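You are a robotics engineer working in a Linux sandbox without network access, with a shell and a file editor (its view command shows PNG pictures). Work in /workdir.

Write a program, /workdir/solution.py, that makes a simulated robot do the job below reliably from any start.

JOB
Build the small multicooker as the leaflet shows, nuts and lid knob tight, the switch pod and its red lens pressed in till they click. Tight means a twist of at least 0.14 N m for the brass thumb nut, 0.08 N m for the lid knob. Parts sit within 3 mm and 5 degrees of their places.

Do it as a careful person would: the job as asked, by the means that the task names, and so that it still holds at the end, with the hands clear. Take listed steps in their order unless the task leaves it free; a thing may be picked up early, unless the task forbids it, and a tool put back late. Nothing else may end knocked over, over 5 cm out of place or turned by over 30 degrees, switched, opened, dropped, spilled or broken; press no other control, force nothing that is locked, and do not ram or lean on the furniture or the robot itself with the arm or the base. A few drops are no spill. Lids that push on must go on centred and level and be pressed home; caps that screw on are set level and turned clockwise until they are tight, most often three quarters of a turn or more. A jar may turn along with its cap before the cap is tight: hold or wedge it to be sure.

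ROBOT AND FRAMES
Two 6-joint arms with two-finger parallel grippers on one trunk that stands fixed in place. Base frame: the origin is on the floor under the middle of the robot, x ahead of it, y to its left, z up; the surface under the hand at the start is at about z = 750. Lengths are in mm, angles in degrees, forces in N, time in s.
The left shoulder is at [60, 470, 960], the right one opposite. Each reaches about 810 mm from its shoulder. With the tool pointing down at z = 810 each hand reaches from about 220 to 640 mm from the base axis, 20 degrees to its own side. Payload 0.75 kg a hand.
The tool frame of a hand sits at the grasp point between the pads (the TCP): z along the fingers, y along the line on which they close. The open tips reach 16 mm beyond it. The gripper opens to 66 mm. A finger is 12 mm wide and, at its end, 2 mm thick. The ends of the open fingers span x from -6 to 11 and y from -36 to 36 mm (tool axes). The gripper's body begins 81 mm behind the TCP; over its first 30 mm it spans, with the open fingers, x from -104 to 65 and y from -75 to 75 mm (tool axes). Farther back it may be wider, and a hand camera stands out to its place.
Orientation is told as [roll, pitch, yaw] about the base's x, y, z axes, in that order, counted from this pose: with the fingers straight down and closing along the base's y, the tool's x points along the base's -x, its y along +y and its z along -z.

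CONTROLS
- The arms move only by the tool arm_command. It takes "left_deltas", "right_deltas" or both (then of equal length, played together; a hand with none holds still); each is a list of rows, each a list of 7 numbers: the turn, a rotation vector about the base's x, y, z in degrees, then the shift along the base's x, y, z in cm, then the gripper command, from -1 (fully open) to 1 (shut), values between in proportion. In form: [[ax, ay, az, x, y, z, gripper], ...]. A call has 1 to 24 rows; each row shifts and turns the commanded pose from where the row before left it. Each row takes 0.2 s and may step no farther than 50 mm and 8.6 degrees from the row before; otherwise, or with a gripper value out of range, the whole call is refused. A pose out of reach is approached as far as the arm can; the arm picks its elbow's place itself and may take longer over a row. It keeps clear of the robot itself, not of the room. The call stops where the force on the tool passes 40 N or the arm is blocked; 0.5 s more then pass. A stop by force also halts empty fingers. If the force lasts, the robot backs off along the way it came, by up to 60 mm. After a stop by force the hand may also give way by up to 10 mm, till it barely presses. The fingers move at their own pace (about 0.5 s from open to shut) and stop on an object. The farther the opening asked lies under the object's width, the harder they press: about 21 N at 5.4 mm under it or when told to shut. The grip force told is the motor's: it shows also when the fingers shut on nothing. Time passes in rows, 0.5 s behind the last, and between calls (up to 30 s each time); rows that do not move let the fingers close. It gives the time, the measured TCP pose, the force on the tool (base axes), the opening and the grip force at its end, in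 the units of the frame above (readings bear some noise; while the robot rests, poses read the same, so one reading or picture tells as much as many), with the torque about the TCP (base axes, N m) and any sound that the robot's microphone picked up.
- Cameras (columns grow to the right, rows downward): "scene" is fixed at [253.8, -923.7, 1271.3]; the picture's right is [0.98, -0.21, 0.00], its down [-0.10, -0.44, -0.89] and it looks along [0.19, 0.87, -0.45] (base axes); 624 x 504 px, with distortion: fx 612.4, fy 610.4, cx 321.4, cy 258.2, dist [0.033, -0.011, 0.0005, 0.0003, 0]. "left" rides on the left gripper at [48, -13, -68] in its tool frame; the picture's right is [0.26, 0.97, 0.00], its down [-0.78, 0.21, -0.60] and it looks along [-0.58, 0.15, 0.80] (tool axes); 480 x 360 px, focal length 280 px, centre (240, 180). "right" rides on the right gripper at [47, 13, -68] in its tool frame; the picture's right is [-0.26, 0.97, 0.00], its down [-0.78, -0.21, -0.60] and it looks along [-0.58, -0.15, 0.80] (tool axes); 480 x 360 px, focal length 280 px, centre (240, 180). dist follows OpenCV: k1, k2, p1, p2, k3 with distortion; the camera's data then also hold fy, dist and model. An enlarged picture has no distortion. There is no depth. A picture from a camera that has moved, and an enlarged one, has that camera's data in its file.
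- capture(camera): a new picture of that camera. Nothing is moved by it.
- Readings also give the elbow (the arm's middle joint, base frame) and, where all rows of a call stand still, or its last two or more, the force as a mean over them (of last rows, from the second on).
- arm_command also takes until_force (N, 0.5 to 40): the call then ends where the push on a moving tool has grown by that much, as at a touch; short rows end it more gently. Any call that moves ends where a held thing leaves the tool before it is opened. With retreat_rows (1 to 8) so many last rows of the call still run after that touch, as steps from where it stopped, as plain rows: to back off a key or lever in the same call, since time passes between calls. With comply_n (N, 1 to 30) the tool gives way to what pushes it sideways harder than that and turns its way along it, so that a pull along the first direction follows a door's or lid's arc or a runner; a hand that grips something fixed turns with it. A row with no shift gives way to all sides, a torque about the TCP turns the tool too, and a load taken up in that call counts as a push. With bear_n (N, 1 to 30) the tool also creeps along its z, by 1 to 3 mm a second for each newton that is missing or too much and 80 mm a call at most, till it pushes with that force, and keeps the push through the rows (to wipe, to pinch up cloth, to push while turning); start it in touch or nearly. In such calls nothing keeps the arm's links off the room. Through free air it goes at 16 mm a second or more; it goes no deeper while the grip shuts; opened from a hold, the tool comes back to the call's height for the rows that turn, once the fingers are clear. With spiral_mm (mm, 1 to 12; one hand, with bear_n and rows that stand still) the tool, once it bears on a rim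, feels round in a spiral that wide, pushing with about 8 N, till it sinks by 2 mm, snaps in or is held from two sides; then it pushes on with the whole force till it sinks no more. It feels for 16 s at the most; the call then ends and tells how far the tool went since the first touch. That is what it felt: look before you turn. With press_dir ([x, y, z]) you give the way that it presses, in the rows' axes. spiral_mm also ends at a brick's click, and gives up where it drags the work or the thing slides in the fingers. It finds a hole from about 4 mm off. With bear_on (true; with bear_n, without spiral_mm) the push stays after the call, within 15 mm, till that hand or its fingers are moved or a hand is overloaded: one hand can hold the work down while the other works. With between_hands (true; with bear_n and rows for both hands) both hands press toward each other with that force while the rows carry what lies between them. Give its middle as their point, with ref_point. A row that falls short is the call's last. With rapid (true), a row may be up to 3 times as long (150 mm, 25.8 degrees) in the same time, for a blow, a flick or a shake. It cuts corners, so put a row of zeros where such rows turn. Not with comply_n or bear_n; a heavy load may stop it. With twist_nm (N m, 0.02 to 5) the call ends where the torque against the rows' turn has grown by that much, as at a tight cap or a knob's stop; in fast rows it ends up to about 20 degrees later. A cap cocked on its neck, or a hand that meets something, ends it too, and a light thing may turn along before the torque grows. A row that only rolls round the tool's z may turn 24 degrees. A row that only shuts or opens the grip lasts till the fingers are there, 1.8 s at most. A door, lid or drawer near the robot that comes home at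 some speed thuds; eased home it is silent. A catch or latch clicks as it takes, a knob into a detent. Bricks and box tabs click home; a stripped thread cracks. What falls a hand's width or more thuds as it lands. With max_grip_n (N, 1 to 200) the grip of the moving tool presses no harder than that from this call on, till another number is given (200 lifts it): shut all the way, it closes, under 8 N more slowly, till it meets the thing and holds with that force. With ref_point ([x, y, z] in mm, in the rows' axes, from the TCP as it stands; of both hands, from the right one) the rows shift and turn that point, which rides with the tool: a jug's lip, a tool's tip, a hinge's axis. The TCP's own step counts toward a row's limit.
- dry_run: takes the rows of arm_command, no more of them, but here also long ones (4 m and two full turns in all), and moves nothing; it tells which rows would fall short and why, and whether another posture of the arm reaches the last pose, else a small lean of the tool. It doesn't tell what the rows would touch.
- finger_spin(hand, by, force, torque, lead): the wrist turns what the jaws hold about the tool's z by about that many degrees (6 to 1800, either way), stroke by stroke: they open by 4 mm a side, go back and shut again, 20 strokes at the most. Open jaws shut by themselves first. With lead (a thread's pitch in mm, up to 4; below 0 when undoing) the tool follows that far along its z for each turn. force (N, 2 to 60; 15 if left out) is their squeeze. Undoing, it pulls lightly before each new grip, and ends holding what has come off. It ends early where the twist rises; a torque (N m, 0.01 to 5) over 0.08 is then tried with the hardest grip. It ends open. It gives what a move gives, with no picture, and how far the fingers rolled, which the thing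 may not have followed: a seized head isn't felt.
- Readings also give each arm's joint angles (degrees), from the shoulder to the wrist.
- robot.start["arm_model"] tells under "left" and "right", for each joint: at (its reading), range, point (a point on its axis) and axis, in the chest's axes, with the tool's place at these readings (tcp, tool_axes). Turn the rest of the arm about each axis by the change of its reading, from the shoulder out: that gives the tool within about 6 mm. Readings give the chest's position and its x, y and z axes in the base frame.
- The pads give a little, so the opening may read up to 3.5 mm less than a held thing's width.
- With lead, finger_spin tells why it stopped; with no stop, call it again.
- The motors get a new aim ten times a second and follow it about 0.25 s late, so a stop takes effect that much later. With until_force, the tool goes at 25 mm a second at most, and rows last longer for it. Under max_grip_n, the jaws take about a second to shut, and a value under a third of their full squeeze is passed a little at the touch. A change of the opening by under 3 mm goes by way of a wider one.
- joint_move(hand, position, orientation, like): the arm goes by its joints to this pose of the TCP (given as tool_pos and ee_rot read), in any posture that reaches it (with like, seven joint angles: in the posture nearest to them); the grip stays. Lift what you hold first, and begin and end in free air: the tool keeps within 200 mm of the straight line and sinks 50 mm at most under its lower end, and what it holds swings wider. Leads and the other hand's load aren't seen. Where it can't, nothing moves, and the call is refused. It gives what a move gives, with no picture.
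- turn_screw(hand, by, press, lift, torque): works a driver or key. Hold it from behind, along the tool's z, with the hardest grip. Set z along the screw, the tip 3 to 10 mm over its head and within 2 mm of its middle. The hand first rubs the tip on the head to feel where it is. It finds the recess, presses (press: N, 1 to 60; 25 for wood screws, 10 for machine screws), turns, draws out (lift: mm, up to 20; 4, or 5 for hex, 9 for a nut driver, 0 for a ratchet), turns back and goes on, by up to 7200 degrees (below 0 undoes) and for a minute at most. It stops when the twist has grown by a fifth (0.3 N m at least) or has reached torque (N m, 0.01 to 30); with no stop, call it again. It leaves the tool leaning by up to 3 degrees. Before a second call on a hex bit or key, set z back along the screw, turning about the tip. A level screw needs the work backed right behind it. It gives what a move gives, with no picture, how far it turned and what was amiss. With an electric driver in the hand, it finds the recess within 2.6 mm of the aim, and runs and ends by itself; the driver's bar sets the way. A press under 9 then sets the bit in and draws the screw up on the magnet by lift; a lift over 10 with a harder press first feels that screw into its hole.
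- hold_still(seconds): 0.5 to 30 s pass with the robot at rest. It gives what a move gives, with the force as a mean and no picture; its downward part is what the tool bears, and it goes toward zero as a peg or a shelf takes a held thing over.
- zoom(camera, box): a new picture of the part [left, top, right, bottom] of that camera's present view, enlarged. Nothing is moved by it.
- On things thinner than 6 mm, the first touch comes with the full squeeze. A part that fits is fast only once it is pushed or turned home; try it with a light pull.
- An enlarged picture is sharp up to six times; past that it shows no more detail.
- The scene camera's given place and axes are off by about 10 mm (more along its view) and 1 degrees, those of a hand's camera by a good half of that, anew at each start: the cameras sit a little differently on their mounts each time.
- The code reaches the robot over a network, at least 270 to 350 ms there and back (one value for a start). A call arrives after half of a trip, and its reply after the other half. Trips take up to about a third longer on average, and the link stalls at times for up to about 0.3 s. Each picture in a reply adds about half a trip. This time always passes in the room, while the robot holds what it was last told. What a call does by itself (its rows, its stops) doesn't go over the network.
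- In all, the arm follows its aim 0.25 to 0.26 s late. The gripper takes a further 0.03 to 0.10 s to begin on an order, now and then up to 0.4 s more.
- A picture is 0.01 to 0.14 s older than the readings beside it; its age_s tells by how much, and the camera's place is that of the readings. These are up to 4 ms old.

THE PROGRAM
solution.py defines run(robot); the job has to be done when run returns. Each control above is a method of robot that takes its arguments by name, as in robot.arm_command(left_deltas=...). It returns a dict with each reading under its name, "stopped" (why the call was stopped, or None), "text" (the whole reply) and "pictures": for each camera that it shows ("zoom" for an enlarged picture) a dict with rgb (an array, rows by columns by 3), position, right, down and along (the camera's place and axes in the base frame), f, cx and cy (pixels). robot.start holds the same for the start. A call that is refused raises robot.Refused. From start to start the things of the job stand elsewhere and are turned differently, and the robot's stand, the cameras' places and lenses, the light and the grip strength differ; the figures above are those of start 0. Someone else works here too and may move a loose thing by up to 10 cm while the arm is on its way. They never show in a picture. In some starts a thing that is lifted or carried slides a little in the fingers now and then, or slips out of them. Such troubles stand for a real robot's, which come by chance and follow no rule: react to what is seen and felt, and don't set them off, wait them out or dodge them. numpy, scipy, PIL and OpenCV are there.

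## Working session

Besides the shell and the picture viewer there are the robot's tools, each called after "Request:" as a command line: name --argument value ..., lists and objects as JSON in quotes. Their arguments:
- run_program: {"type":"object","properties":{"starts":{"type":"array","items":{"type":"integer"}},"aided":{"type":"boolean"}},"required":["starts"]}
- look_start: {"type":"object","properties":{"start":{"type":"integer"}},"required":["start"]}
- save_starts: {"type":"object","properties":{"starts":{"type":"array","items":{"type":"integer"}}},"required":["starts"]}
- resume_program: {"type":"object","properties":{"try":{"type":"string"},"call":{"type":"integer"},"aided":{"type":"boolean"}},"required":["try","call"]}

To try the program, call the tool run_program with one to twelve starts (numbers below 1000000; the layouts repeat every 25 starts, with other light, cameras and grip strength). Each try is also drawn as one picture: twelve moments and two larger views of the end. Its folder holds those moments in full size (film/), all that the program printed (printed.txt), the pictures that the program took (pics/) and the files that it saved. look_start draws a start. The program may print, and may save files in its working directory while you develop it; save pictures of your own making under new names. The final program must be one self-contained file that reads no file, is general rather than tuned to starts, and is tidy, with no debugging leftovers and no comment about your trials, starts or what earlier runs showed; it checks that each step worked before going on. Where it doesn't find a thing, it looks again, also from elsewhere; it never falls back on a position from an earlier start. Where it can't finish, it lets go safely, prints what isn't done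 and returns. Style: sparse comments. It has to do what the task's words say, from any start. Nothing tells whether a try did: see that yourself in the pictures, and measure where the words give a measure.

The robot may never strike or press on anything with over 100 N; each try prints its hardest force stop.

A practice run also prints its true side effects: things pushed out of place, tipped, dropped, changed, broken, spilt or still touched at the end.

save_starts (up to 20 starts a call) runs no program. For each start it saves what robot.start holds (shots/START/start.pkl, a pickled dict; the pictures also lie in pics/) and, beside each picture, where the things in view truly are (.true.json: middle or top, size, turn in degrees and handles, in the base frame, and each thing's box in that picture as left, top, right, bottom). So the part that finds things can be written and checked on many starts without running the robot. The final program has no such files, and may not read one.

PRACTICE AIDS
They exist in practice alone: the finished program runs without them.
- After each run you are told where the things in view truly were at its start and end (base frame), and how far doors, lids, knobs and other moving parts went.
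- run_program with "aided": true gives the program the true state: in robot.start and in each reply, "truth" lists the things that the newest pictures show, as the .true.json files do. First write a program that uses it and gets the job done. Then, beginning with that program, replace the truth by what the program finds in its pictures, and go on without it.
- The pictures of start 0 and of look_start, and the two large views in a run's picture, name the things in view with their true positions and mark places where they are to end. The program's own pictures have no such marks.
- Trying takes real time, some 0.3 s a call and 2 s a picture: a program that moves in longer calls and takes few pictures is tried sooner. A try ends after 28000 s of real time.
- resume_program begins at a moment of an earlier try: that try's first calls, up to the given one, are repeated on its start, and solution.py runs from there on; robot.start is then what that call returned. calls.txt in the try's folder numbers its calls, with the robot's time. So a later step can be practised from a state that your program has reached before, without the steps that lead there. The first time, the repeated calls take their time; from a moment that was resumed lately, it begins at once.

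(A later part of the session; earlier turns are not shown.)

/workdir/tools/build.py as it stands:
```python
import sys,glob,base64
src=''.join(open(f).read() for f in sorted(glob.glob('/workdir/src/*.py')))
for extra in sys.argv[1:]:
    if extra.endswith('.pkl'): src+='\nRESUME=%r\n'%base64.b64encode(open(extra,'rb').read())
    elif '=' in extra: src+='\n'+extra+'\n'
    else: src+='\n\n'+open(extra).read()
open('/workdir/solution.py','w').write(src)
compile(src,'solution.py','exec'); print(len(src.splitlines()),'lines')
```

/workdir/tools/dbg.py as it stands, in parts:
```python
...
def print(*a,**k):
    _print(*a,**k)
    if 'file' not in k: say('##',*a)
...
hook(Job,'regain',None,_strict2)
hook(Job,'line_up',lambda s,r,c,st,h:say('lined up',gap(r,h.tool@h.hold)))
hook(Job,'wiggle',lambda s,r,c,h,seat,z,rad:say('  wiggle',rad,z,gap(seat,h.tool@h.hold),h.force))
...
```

```bash
cd /workdir && cat src/e_rig.py src/g_world.py
```

```text
# ---------------------------------------------------------------- the arms

PLAY = np.array([0.26, 0.73, 0.48, 0.12, 0.1, 0.33])
SAG = np.array([0, 0.17, 0.115, 0, 0, 0])
NOISE = np.array([0.12, 0.2, 0.3, 0.35, 0.5, 0.4])
FULL_OPEN = 66.0


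class Hand:
    """One arm. Poses given to it and told by it are true ones, not readings.

    `aim` is where the joints would come to rest but for their friction, which acts like play.
    """

    def __init__(self, rig, name):
        self.rig, self.name = rig, name
        self.chain = rig.cal.chains[name]
        self.read(rig.robot.start)
        self.aim, self.lessons = self.q, 0
        self.drift = np.eye(4)
        self.width = FULL_OPEN
        self.held = self.hold = self.taken = self.grip = None

    def read(self, reply):
        roll, pitch, yaw = reply[self.name + "_ee_rot"]
        told = pose(reply[self.name + "_tool_pos"], rot(2, yaw) @ rot(1, pitch) @ rot(0, roll) @ rot(1, 180))
        angles = np.delete(reply[self.name + "_joint angles"], 2)
        T, trust = self.chain.forward(angles), np.array([1, 1, 1, 0.1, 0.1, 0.1])
        J = self.chain.jacobian(angles, T[:3, 3])[0]
        self.q = angles + np.linalg.solve(J.T * trust @ J + np.eye(6), J.T * trust @ gap(T, told))
        self.opening = reply[self.name + "_opening"]
        self.force = np.array(reply.get(self.name + "_mean force", reply[self.name + "_contact_force"]))
        self.spin, self.twist = self.chain.side * self.q[5], -T[:3, 2] @ reply[self.name + "_wrist_torque"]

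    def tool_at(self, q):
        return self.drift @ self.chain.forward(q + self.rig.cal.joint_errors(self.name, q.reshape(-1, 6)[-1]))

    @property
    def tool(self):
        return self.tool_at(self.q)

    @property
    def camera(self):
        return self.tool @ self.rig.cal.mount(self.name)

    @property
    def gripping(self):
        return self.opening > max(self.grip.width - 6, 0.4 * self.grip.width)

    def readings_for(self, T):
        """The joint readings at which the tool truly has the poses T."""
        q = self.chain.inverse(inv(self.drift) @ T)
        return q - self.rig.cal.joint_errors(self.name, q.reshape(-1, 6)[-1])

    def reaches(self, T, spare=0.0):
        q = self.readings_for(T)
        return np.all((q > JOINT_LOW + spare) & (q < JOINT_HIGH - spare), axis=-1)

    def track(self, goal, start=None, step=45.0, straight=False):
        """Joint readings, one for each row, from `start` to the true pose `goal`."""
        q0 = self.q if start is None else start
        share = np.linspace(0, 1, 25)[:, None]
        if straight:
            origin = self.tool_at(q0)
            whole = gap(origin, goal) * share
            turns = Rotation.from_rotvec(whole[:, :3], degrees=True).as_matrix()
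            way = self.readings_for(pose(origin[:3, 3] + whole[:, 3:], turns @ origin[:3, :3]))
            way += (1 - share) * (q0 - way[0])
        else:
            way = q0 + share * (self.readings_for(goal) - q0)
        poses = self.chain.forward(way)
        turns = Rotation.from_matrix(poses[1:, :3, :3] @ np.swapaxes(poses[:-1, :3, :3], 1, 2)).magnitude()
        cost = np.maximum(norm(np.diff(poses[:, :3, 3], axis=0)) / step, np.degrees(turns) / min(7.2, 1 + step / 3))
        cost = np.r_[0, np.cumsum(cost + 1e-6)]
        marks = np.linspace(0, cost[-1], int(np.ceil(cost[-1])) + 1)[1:]
        return np.stack([np.interp(marks, cost, way[:, j]) for j in range(6)], -1)

    def steadied(self, way, point):
        """The way with those of the big joints at rest that would hardly turn; the others keep `point` on course."""
        still = np.r_[np.abs(way - self.q).max(0)[:3] < [0.13, 0.2, 0.12], [False] * 3]
        J = self.chain.jacobian(way[-1], point)[0] * np.array([0.8, 0.8, 0.8, 1, 1, 0.6])[:, None]
        skipped = (way - self.q) * still
        return way - skipped + skipped @ (np.linalg.pinv(J * ~still) @ J).T

    def command(self, aim):
        return self.chain.forward(aim - SAG * self.chain.jacobian(aim, EZ)[1])

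    def rows_for(self, way):
        """Rows that lead the joints along `way`, each joint's play being taken up as it turns."""
        aim, at, rows = self.aim, self.q, []
        last = self.command(aim)
        for q in way:
            moved = np.abs(q - at) > 0.03
            aim, at = np.where(moved, q + PLAY * np.sign(q - at), aim), np.where(moved, q, at)
            step = gap(last, self.command(aim))
            parts = int(max(norm(step[:3]) / 8.5, norm(step[3:]) / 49.5)) + 1
            rows += [self.row(step / parts)] * parts
            last = nudged(last, step)
        return rows, aim, at

    def row(self, step=np.zeros(6)):
        return [float(v) for v in (*step[:3], *step[3:] / 10, 1 - 2 * self.width / FULL_OPEN)]


class Rig:
    """The robot: moves the hands and takes pictures."""

    def __init__(self, robot):
        self.robot = robot
        model = robot.start["arm_model"]
        chest = np.round(robot.start["chest position"])
        self.cal = Calibration({name: Chain(side, chest + model[name]["point"][1])
                                for name, side in (("left", -1), ("right", 1))})
        self.hands = [Hand(self, name) for name in ("left", "right")]
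        self.reply, self.sounds = robot.start, []

    @property
    def latched(self):
        return bool(self.sounds) and self.sounds[-1] != "pop"

    def take(self, reply):
        self.reply = reply
        self.sounds += re.findall("snap|click|pop", str(reply.get("heard")))
        for hand in self.hands:
            if hand.name + "_tool_pos" in reply:
                hand.read(reply)
        return reply

    def send(self, rows, **options):
        """Plays the rows of each hand; returns why that was cut short, or None."""
        count = max(len(r) for r in rows.values())
        rows = {hand: r + [hand.row()] * (count - len(r)) for hand, r in rows.items()}
        for first in range(0, count, 24):
            self.take(self.robot.arm_command(**{hand.name + "_deltas": r[first:first + 24] for hand, r in rows.items()},
                                             **options))
            if self.reply["stopped"]:
                for hand in rows:
                    hand.aim, hand.lessons = hand.q, 0
                return self.reply["stopped"]
        return None

    def follow(self, ways, rest=1, touching=False, **options):
        """Leads each hand along its joint readings; unless it may be touching something, learns from where it ends."""
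        plans = {hand: hand.rows_for(way) for hand, way in ways.items()}
        stopped = self.send({hand: plan[0] + [hand.row()] * rest for hand, plan in plans.items()}, **options)
        for hand, (_, aim, at) in plans.items():
            if not stopped:
                hand.lessons += not touching
                gain, miss = max(0.25, 1 / (hand.lessons + 0.3)), np.clip(hand.q - at, -1.5, 1.5)
                lesson = gain * miss + 0.8 * (1 - gain) * (miss - np.clip(miss, -NOISE, NOISE))
                hand.aim = aim if touching else aim + lesson * (np.abs(aim - hand.aim) > 0.01)
        return stopped

    def line(self, hand, goal, step=12.0, point=None, **options):
        way = hand.track(goal, step=step, straight=True)
        return self.follow({hand: hand.steadied(way, apply(goal, 12 * EZ) if point is None else point)}, **options)

    def roll(self, hand, to, pace, **options):
        """Turns the last joint alone, clockwise toward greater angles."""
        by = to - hand.chain.side * hand.aim[5]
        count = int(abs(by) / pace) + 1
        stopped = self.send({hand: [hand.row(np.r_[hand.command(hand.aim)[:3, 2] * by / count, 0, 0, 0])] * count}, **options)
        if not stopped:
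            hand.aim = np.r_[(hand.aim if hand.held else hand.q)[:5], hand.chain.side * to]
        return stopped

    def set_fingers(self, hand, width, slack=False):
        """Sets the opening; with `slack`, first takes all strain out of the arm."""
        rows = []
        if slack:
            rows, hand.aim = [hand.row(gap(hand.command(hand.aim), hand.command(hand.q)))], hand.q
        hand.width = float(np.clip(width, 0, FULL_OPEN))
        return self.send({hand: rows + [hand.row()]})

    def shoot(self, hand, box=None):
        if box is None:
            return self.take(self.robot.capture(camera=hand.name))["pictures"][hand.name]
        return self.take(self.robot.zoom(camera=hand.name, box=[float(v) for v in box]))["pictures"]["zoom"]

    def locate(self, hand, picture, learn=True):
        """Corrects the hand's pose by the grid in the picture; tells whether that could be done."""
        camera = self.cal.locate(hand.name, hand.q, picture, learn)
        if camera is not None:
            hand.drift = camera @ inv(self.cal.camera(hand.name, hand.q)[0])
        return camera is not None


# ---------------------------------------------------------------- what is where

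class Thing:
    """A part and its pose, which is None while it is lost; `last` then tells where it was."""

    def __init__(self, kind, T=None):
        self.kind, self.shape, self.T = kind, kind.shape, T
        self.built, self.loose, self.last = False, False, None

    @property
    def middle(self):
        return apply(self.T, self.kind.middle)

    def lose(self, where):
        self.T, self.last = None, np.r_[where[:2], MAT_Z]


class World:
    """The mat, the fixtures and the parts."""

    def __init__(self, origin):
        self.origin = origin
        self.things = [Thing(kind) for kind in KINDS.values() for _ in range(COUNTS[kind.name])]
        self.obstacles = [(MAT, pose(origin))]
        self.leaflet = None

    def all(self, name):
        return [thing for thing in self.things if thing.kind.name == name]

    def solids(self, skip=()):
        return [(FIXTURES, pose(self.origin))] + [(t.shape, t.T) for t in self.things if t.T is not None and t not in skip]

    def inset(self, points):
        """How far inside the mat's edge the points lie."""
        p = np.asarray(points)[..., :2] - self.origin[:2]
        return np.minimum(p - MAT_LOW, MAT_HIGH - p).min(-1)

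    def floor(self, points):
        return np.where(self.inset(points) > 0, MAT_Z, TABLE_Z)

    def decks(self, point):
        """The heights of those built parts under the point on which a small part can lie."""
        return [t.T[2, 3] + z for name, radius, z in (("base", 77, 20.0), ("plate", 50, 14.0)) for t in self.all(name)
                if t.built and norm((point - t.T[:3, 3])[:2]) < radius]

    def spots(self, pitch):
        """Points all over that part of the table on which things may lie."""
        xs, ys = np.meshgrid(np.arange(-212, 250, pitch), np.arange(-580, 581, pitch), indexing="ij")
        points = np.stack([xs, ys, 0 * xs], -1) + self.origin
        points[..., 2] = self.floor(points)
        return points

    def open_space(self, skip, kept):
        """A function that tells how far points on the table lie from anything there and from the outlines `kept`."""
        spots = self.spots(3.0)
        free = np.pad(np.ones(np.array(spots.shape[:2]) - 2, np.uint8), 1)

        def cells(points):
            return (points - spots[0, 0])[..., [1, 0]] / 3.0

        outlines = [apply(T, piece.edges[:, :3]) for shape, T in self.solids(skip) for piece in shape.pieces]
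        for outline in outlines + list(kept) + [self.leaflet.corners]:
            cv2.fillConvexPoly(free, cv2.convexHull(cells(outline).round().astype(np.int32)), 0)
        space = cv2.distanceTransform(free, cv2.DIST_L2, 5) * 3.0
        return lambda points: sample(space, cells(points) + 0.5)

    def laid(self, kind, R, xy):
        """The pose in which a part with the axes R rests with its middle over xy."""
        T = pose(np.r_[xy[:2], 0] - R @ kind.middle, R)
        points = apply(T, kind.shape.points)
        return shifted(T, EZ * np.max(self.floor(points) - points[:, 2]))

    def fence_leaflet(self):
        """Keeps the hands out of the place behind the parts where the leaflet leans."""
        points = np.vstack([apply(t.T, t.kind.hull) for t in self.things if t.T is not None]) - self.origin
        front = max(208, points[np.abs(points[:, 1]) < 280, 0].max(initial=0) + 8)
        corners = mirrored([(front, 300, -12), (front + 115, 300, 260), (front + 400, 300, 260), (front + 400, 300, -12)])
        self.leaflet = Block(PALE, corners + self.origin)

    def room(self, balls, skip=(), within=12.0):
        """The room that each ball has, counted up to `within`."""
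        (x, y, z), r = np.moveaxis(balls[..., :3], -1, 0), balls[..., 3]
        found = np.minimum.reduce([r + within, z - TABLE_Z, np.maximum(x - 140, z - 860),
                                   np.maximum(np.hypot(x - 60, np.abs(y) - 470) - 105, z - 1000)]) - r
        if self.leaflet:
            found = np.minimum(found, self.leaflet.distance(balls[..., :3].reshape(-1, 3)).reshape(r.shape) - r)
        for shape, T in self.obstacles + self.solids(skip):
            found = np.minimum(found, room_from(shape, T, balls, within))
        return found


def room_from(shape, T, balls, within):
    """The room that the shape at T leaves each ball, counted up to `within`."""
    found, centre = np.full(balls.shape[:-1], within), apply(T, shape.centre)
    near = sum((balls[..., k] - centre[k]) ** 2 for k in range(3)) < (shape.radius + within + balls[..., 3]) ** 2
    if near.any():
        balls = balls[near]
        found[near] = shape.distance(apply(inv(T), balls[:, :3]), balls[:, 3] + within) - balls[:, 3]
    return found


# ---------------------------------------------------------------- finding things in pictures

def find_mat(views, lines_at):
    """The origin of the mat: that crossing of its grid which puts its edges where they show."""
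    share = np.linspace(0.03, 0.97, 24)[:, None]
    corners = np.array([MAT_LOW, (MAT_HIGH[0], MAT_LOW[1]), MAT_HIGH, (MAT_LOW[0], MAT_HIGH[1])])
    edge = np.vstack([a + share * (b - a) for a, b in zip(corners, np.roll(corners, -1, 0))])
    inward = np.repeat([(0, 1), (-1, 0), (0, -1), (1, 0)], len(share), 0)
    origins = np.array(list(itertools.product(range(5, 15), range(-6, 7)))) * GRID + lines_at - [3.8, 8.9]
    score = np.zeros(len(origins))
    for view, side in itertools.product(views, (1, -1)):
        xy = origins[:, None] + edge + side * 20 * inward
        uv = view.project(np.dstack([xy, np.full(xy.shape[:2], MAT_Z)]))
        score += side * np.sum((view.likeness(BLUE, uv) - 0.4) * view.frames(uv), 1)
    return np.r_[origins[score.argmax()], MAT_Z]


def colour_share(shape, T, views, others=()):
    """How well the colours in the pictures agree with the shape at T."""
    pick = np.arange(0, len(shape.skin), len(shape.skin) // 150 + 1)
    points, normals = apply(T, shape.skin[pick, :3] + 0.4 * shape.skin[pick, 3:]), shape.skin[pick, 3:] @ T[:3, :3].T
    total, weights = 0.0, 1e-6
    for view in views:
        weight = np.maximum(np.sum(unit(view.camera[:3, 3] - points) * normals, 1), 0)
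        weight *= view.shows(points, [(shape, T)] + list(others))
        for colour in set(shape.colours[pick]):
            total += np.sum(view.likeness(colour, view.project(points)) * weight * (shape.colours[pick] == colour))
        weights += weight.sum()
    return total / weights


def proposals(world, kind, views, others, near, within):
    """Places, the likeliest first, where the pictures show the colours of this kind of part."""
    shape = kind.shape
    pitch = np.clip(shape.radius / 4, 4, 10)
    spots = world.spots(pitch)
    wanted = norm(spots - near)[..., None] < within if near is not None else np.ones(spots.shape[:2] + (1,), bool)
    spots, best = spots[wanted[..., 0]], np.full(wanted.shape[:2], -1.0)
    masks = [view.free.copy() for view in views]
    for (view, mask), (other, T) in itertools.product(zip(views, masks), others):
        for piece in other.pieces:
            view.cover(apply(T, piece.edges[::3, :3]), mask)
    for rest in kind.rests[:2]:
        top = np.nonzero((shape.skin[:, 3:] @ rest[2] > 0.3) & ~shape.blocks(shape.skin[:, :3] + 0.3 * shape.skin[:, 3:], 2000 * rest[2]))[0]
        top = top[np.linspace(0, len(top) - 1, int(np.clip(shape.radius / 2, 6, 30))).astype(int)]
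        lowest = (kind.hull @ rest[2]).min()
        inner = (shape.skin[top, :3] - kind.middle) @ rest.T
        inner[:, 2] = shape.skin[top, :3] @ rest[2] - lowest
        inner = (rot(2, 137.5 * np.arange(len(top)) - heading(inner)) @ inner[..., None])[..., 0]
        outer = ring_points(norm(inner[:, :2]).max() + 0.6 * inner[:, 2].max() + 5, inner[:, 2].mean(), 6)
        colours = np.r_[shape.colours[top], np.full(6, np.bincount(shape.colours[top]).argmax())]
        signs = np.r_[np.full(len(top), 1 / len(top)), np.full(6, -0.6 / 6)]
        total, weights = np.zeros(len(spots)), np.zeros(len(spots))
        for view, mask in zip(views, masks):
            seen = np.nonzero(sample(mask, view.project(spots + EZ * inner[:, 2].mean())))[0]
            uv = view.project(spots[seen, None] + np.r_[inner, outer])
            free = sample(mask, uv)
            value = sum((view.likeness(c, uv[:, colours == c]) * free[:, colours == c]) @ signs[colours == c] for c in set(colours))
            weight = (view.f / norm(spots[seen] - view.camera[:3, 3])) ** 2
            total[seen] += weight * value
            weights[seen] += weight * (free[:, :len(top)].mean(1))
        best[wanted[..., 0]] = np.maximum(best[wanted[..., 0]], total / (weights + 0.3))
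    peaks = (best >= cv2.dilate(best, np.ones((7, 7)))) & (best > 0.12)
    return world.spots(pitch)[peaks][np.argsort(-best[peaks])]


def best_views(views, point, radius, others, count=3):
    points = point + np.r_[ring_points(0.7 * radius, 0, 8), [EZ * radius / 2]]
    worth = np.array([view.shows(points, others).mean() * view.scale(point) ** 0.7 for view in views])
    return [views[k] for k in np.argsort(-worth)[:count] if worth[k] > 0.3 * worth.max()]


def stances(world, kind, spot):
    """The poses in which the part may rest about the spot, in groups, each with its likelihood and sway."""
    inset, reach = world.inset(spot), norm(kind.hull[:, :2]).max()
    levels = [z for z, there in ((MAT_Z, inset > -12), (TABLE_Z, inset < -3)) if there] + world.decks(spot)
    downhill = unit(np.array([world.inset(spot - e) - world.inset(spot + e) for e in np.eye(3)]))
    steepest = min(np.degrees(np.arctan(1.2 * (MAT_Z - TABLE_Z) / reach)), 30)
    tilts = np.linspace(0, steepest, 3 if steepest > 12 else 2)[1:] if -reach - 5 < inset < 12 else ()
    for k, rest in enumerate(kind.rests):
        Rs = rot(2, kind.headings(rest, 10 if kind.shape.radius > 50 else 24 if kind.round else 15)) @ rest
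        for z in levels:
            Ts = pose(spot * [1, 1, 0] - Rs @ kind.middle, Rs)
            yield shifted(Ts, EZ * (z - (kind.hull @ rest[2]).min() - Ts[0, 2, 3])), (1, 0.8, 0.7)[min(k, 2)], kind.sway
        for tilt in tilts if k < 2 else ():
            yield [world.laid(kind, rotvec(tilt * np.cross(EZ, downhill)) @ R, spot) for R in Rs], (0.9, 0.7)[k], 4.0


def evidence(shape, views, T, offsets, blurred):
    """How much speaks for the shape at T shifted by each offset, when it may lie `blurred` mm off."""
    total = 0.0
    for view in views:
        level = int(np.clip(np.round(np.log2(blurred * view.scale(apply(T, shape.centre)))), 0, 4))
        on, whole = view.support(view.lines(shape, T, most=200), T, offsets, level)
        total = total + on - 0.25 * whole
    return total


def hunt(shape, views, T, spread, others, reach):
    """As `snap`, but also from the likeliest level shifts within reach, lest the lines catch on the wrong edges."""
    offsets = np.array(list(itertools.product(*[np.linspace(-reach, reach, 13)] * 2, [0])))
    scores = np.float32(evidence(shape, views, T, offsets, reach / 8)).reshape(13, 13)
    peaks = np.nonzero((scores >= cv2.dilate(scores, np.ones((3, 3)))).ravel())[0]
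    fits = [refine(shape, views, shifted(T, offsets[k]), T, spread, others, 1.0) for k in peaks[np.argsort(-scores.ravel()[peaks])[:3]]]
    return max(fits + [snap(shape, views, T, spread, others, 0.6 * reach)], key=lambda fit: fit.share)


def merit_of(shape, fit, views, others):
    least = 2.5 * shape.radius * views[0].scale(fit.T[:3, 3])
    return fit.share * colour_share(shape, fit.T, views, others) ** 0.4 * fit.length / np.hypot(fit.length, least)


def search(world, kind, views, spot, others, before=None):
    """The merit and the best fit of this kind of part about the spot, be it as `before` or resting in any way."""
    shape = kind.shape
    others = [(s, T) for s, T in others if norm(apply(T, s.centre) - spot) < s.radius + shape.radius + 120]
    views = best_views(views, spot + kind.middle / 2 if before is None else apply(before, kind.middle), shape.radius, others)
    if not views:
        return 0.0, None
    pitch = np.clip(shape.radius / 8, 2, 4.5)
    offsets = np.array(list(itertools.product(*[np.arange(-4, 5) * pitch] * 2, [0])))

    def settled(T, likely, sway):
        spread = about(spread_of([sway, sway, 8], [5, 5, 0.5 + 0.4 * sway]), T, apply(T, shape.centre))
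        fit = refine(shape, views, T, T, spread, others, 1.6 * pitch)
        if fit.share > 0.25:
            fit = refine(shape, views, fit.T, T, spread, others, 0.7 * pitch)
        return (fit.share - 0.3) * fit.length * likely, fit, likely, sway

    tries = []
    for Ts, likely, sway in stances(world, kind, spot):
        scores = np.array([evidence(shape, views[:2], T, offsets, 0.6 * pitch) for T in Ts])
        for rank, k in enumerate(np.argsort(-scores.max(1))[:2]):
            tries.append((scores[k].max() * likely * 0.8 ** rank, shifted(Ts[k], offsets[scores[k].argmax()]), likely, sway))
    tries.sort(key=lambda t: -t[0])
    found = [settled(*t[1:]) for t in tries[:1] + [t for t in tries[1:5] if t[0] > 0.5 * tries[0][0]]]
    if before is not None:
        found.append(settled(before, 1.1, 0.4 if tilt_of(before) < 2 else 3.0))
    _, fit, likely, sway = max(found, key=lambda f: f[0])
    if not kind.round and tilt_of(fit.T) < 35 and fit.share > 0.25:
        Ts = fit.T @ pose((0, 0, 0), rot(2, kind.headings(np.eye(3), 200 / shape.radius)))
        scores = np.array([evidence(shape, views, T, np.zeros((1, 3)), 2.0)[0] for T in Ts])
        peaks = np.nonzero((scores >= np.roll(scores, 1)) & (scores >= np.roll(scores, -1)))[0]
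        found += [settled(Ts[k], likely, sway) for k in peaks[np.argsort(-scores[peaks])[:3]]]
    fit = max(found, key=lambda f: f[0])[1]
    return merit_of(shape, fit, views, others), fit


def about(spread, T, pivot):
    """The covariance of the pose T from one whose turns are about the pivot."""
    lever = np.eye(6)
    lever[3:, :3] = np.radians(np.cross(np.eye(3), T[:3, 3] - pivot)).T
    return lever @ spread @ lever.T


def detect(world, thing, views, near=None, within=0.0, tries=5):
    """Looks for a part in the pictures, away from the other parts; returns its merit and pose."""
    others, best = world.solids([thing]), (0.0, None)
    spots = list(proposals(world, thing.kind, views, others, near, within)[:tries])
    for spot in spots if near is None else [np.r_[near[:2], world.floor(near)]] + spots:
        merit, fit = search(world, thing.kind, views, spot, others)
        if merit > best[0]:
            points = apply(fit.T, thing.shape.points[::7])
            inside = [s.distance(apply(inv(T), points), 0).min() for s, T in others]
            if min(inside) > -4 or thing.kind.name == "paddle":
                best = merit, fit.T
        if best[0] > 0.4:
            break
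    return best
```

```bash
cd /workdir && sed -i "s/hook(Job,'line_up',lambda s,r,c,st,h:/hook(Job,'line_up',lambda s,r,c,st,h,*a:/" tools/dbg.py && python tools/build.py tools/dbg.py STRICT=12 && python -c "
import solution; print('ok')"
```

```text
2525 lines
ok
```

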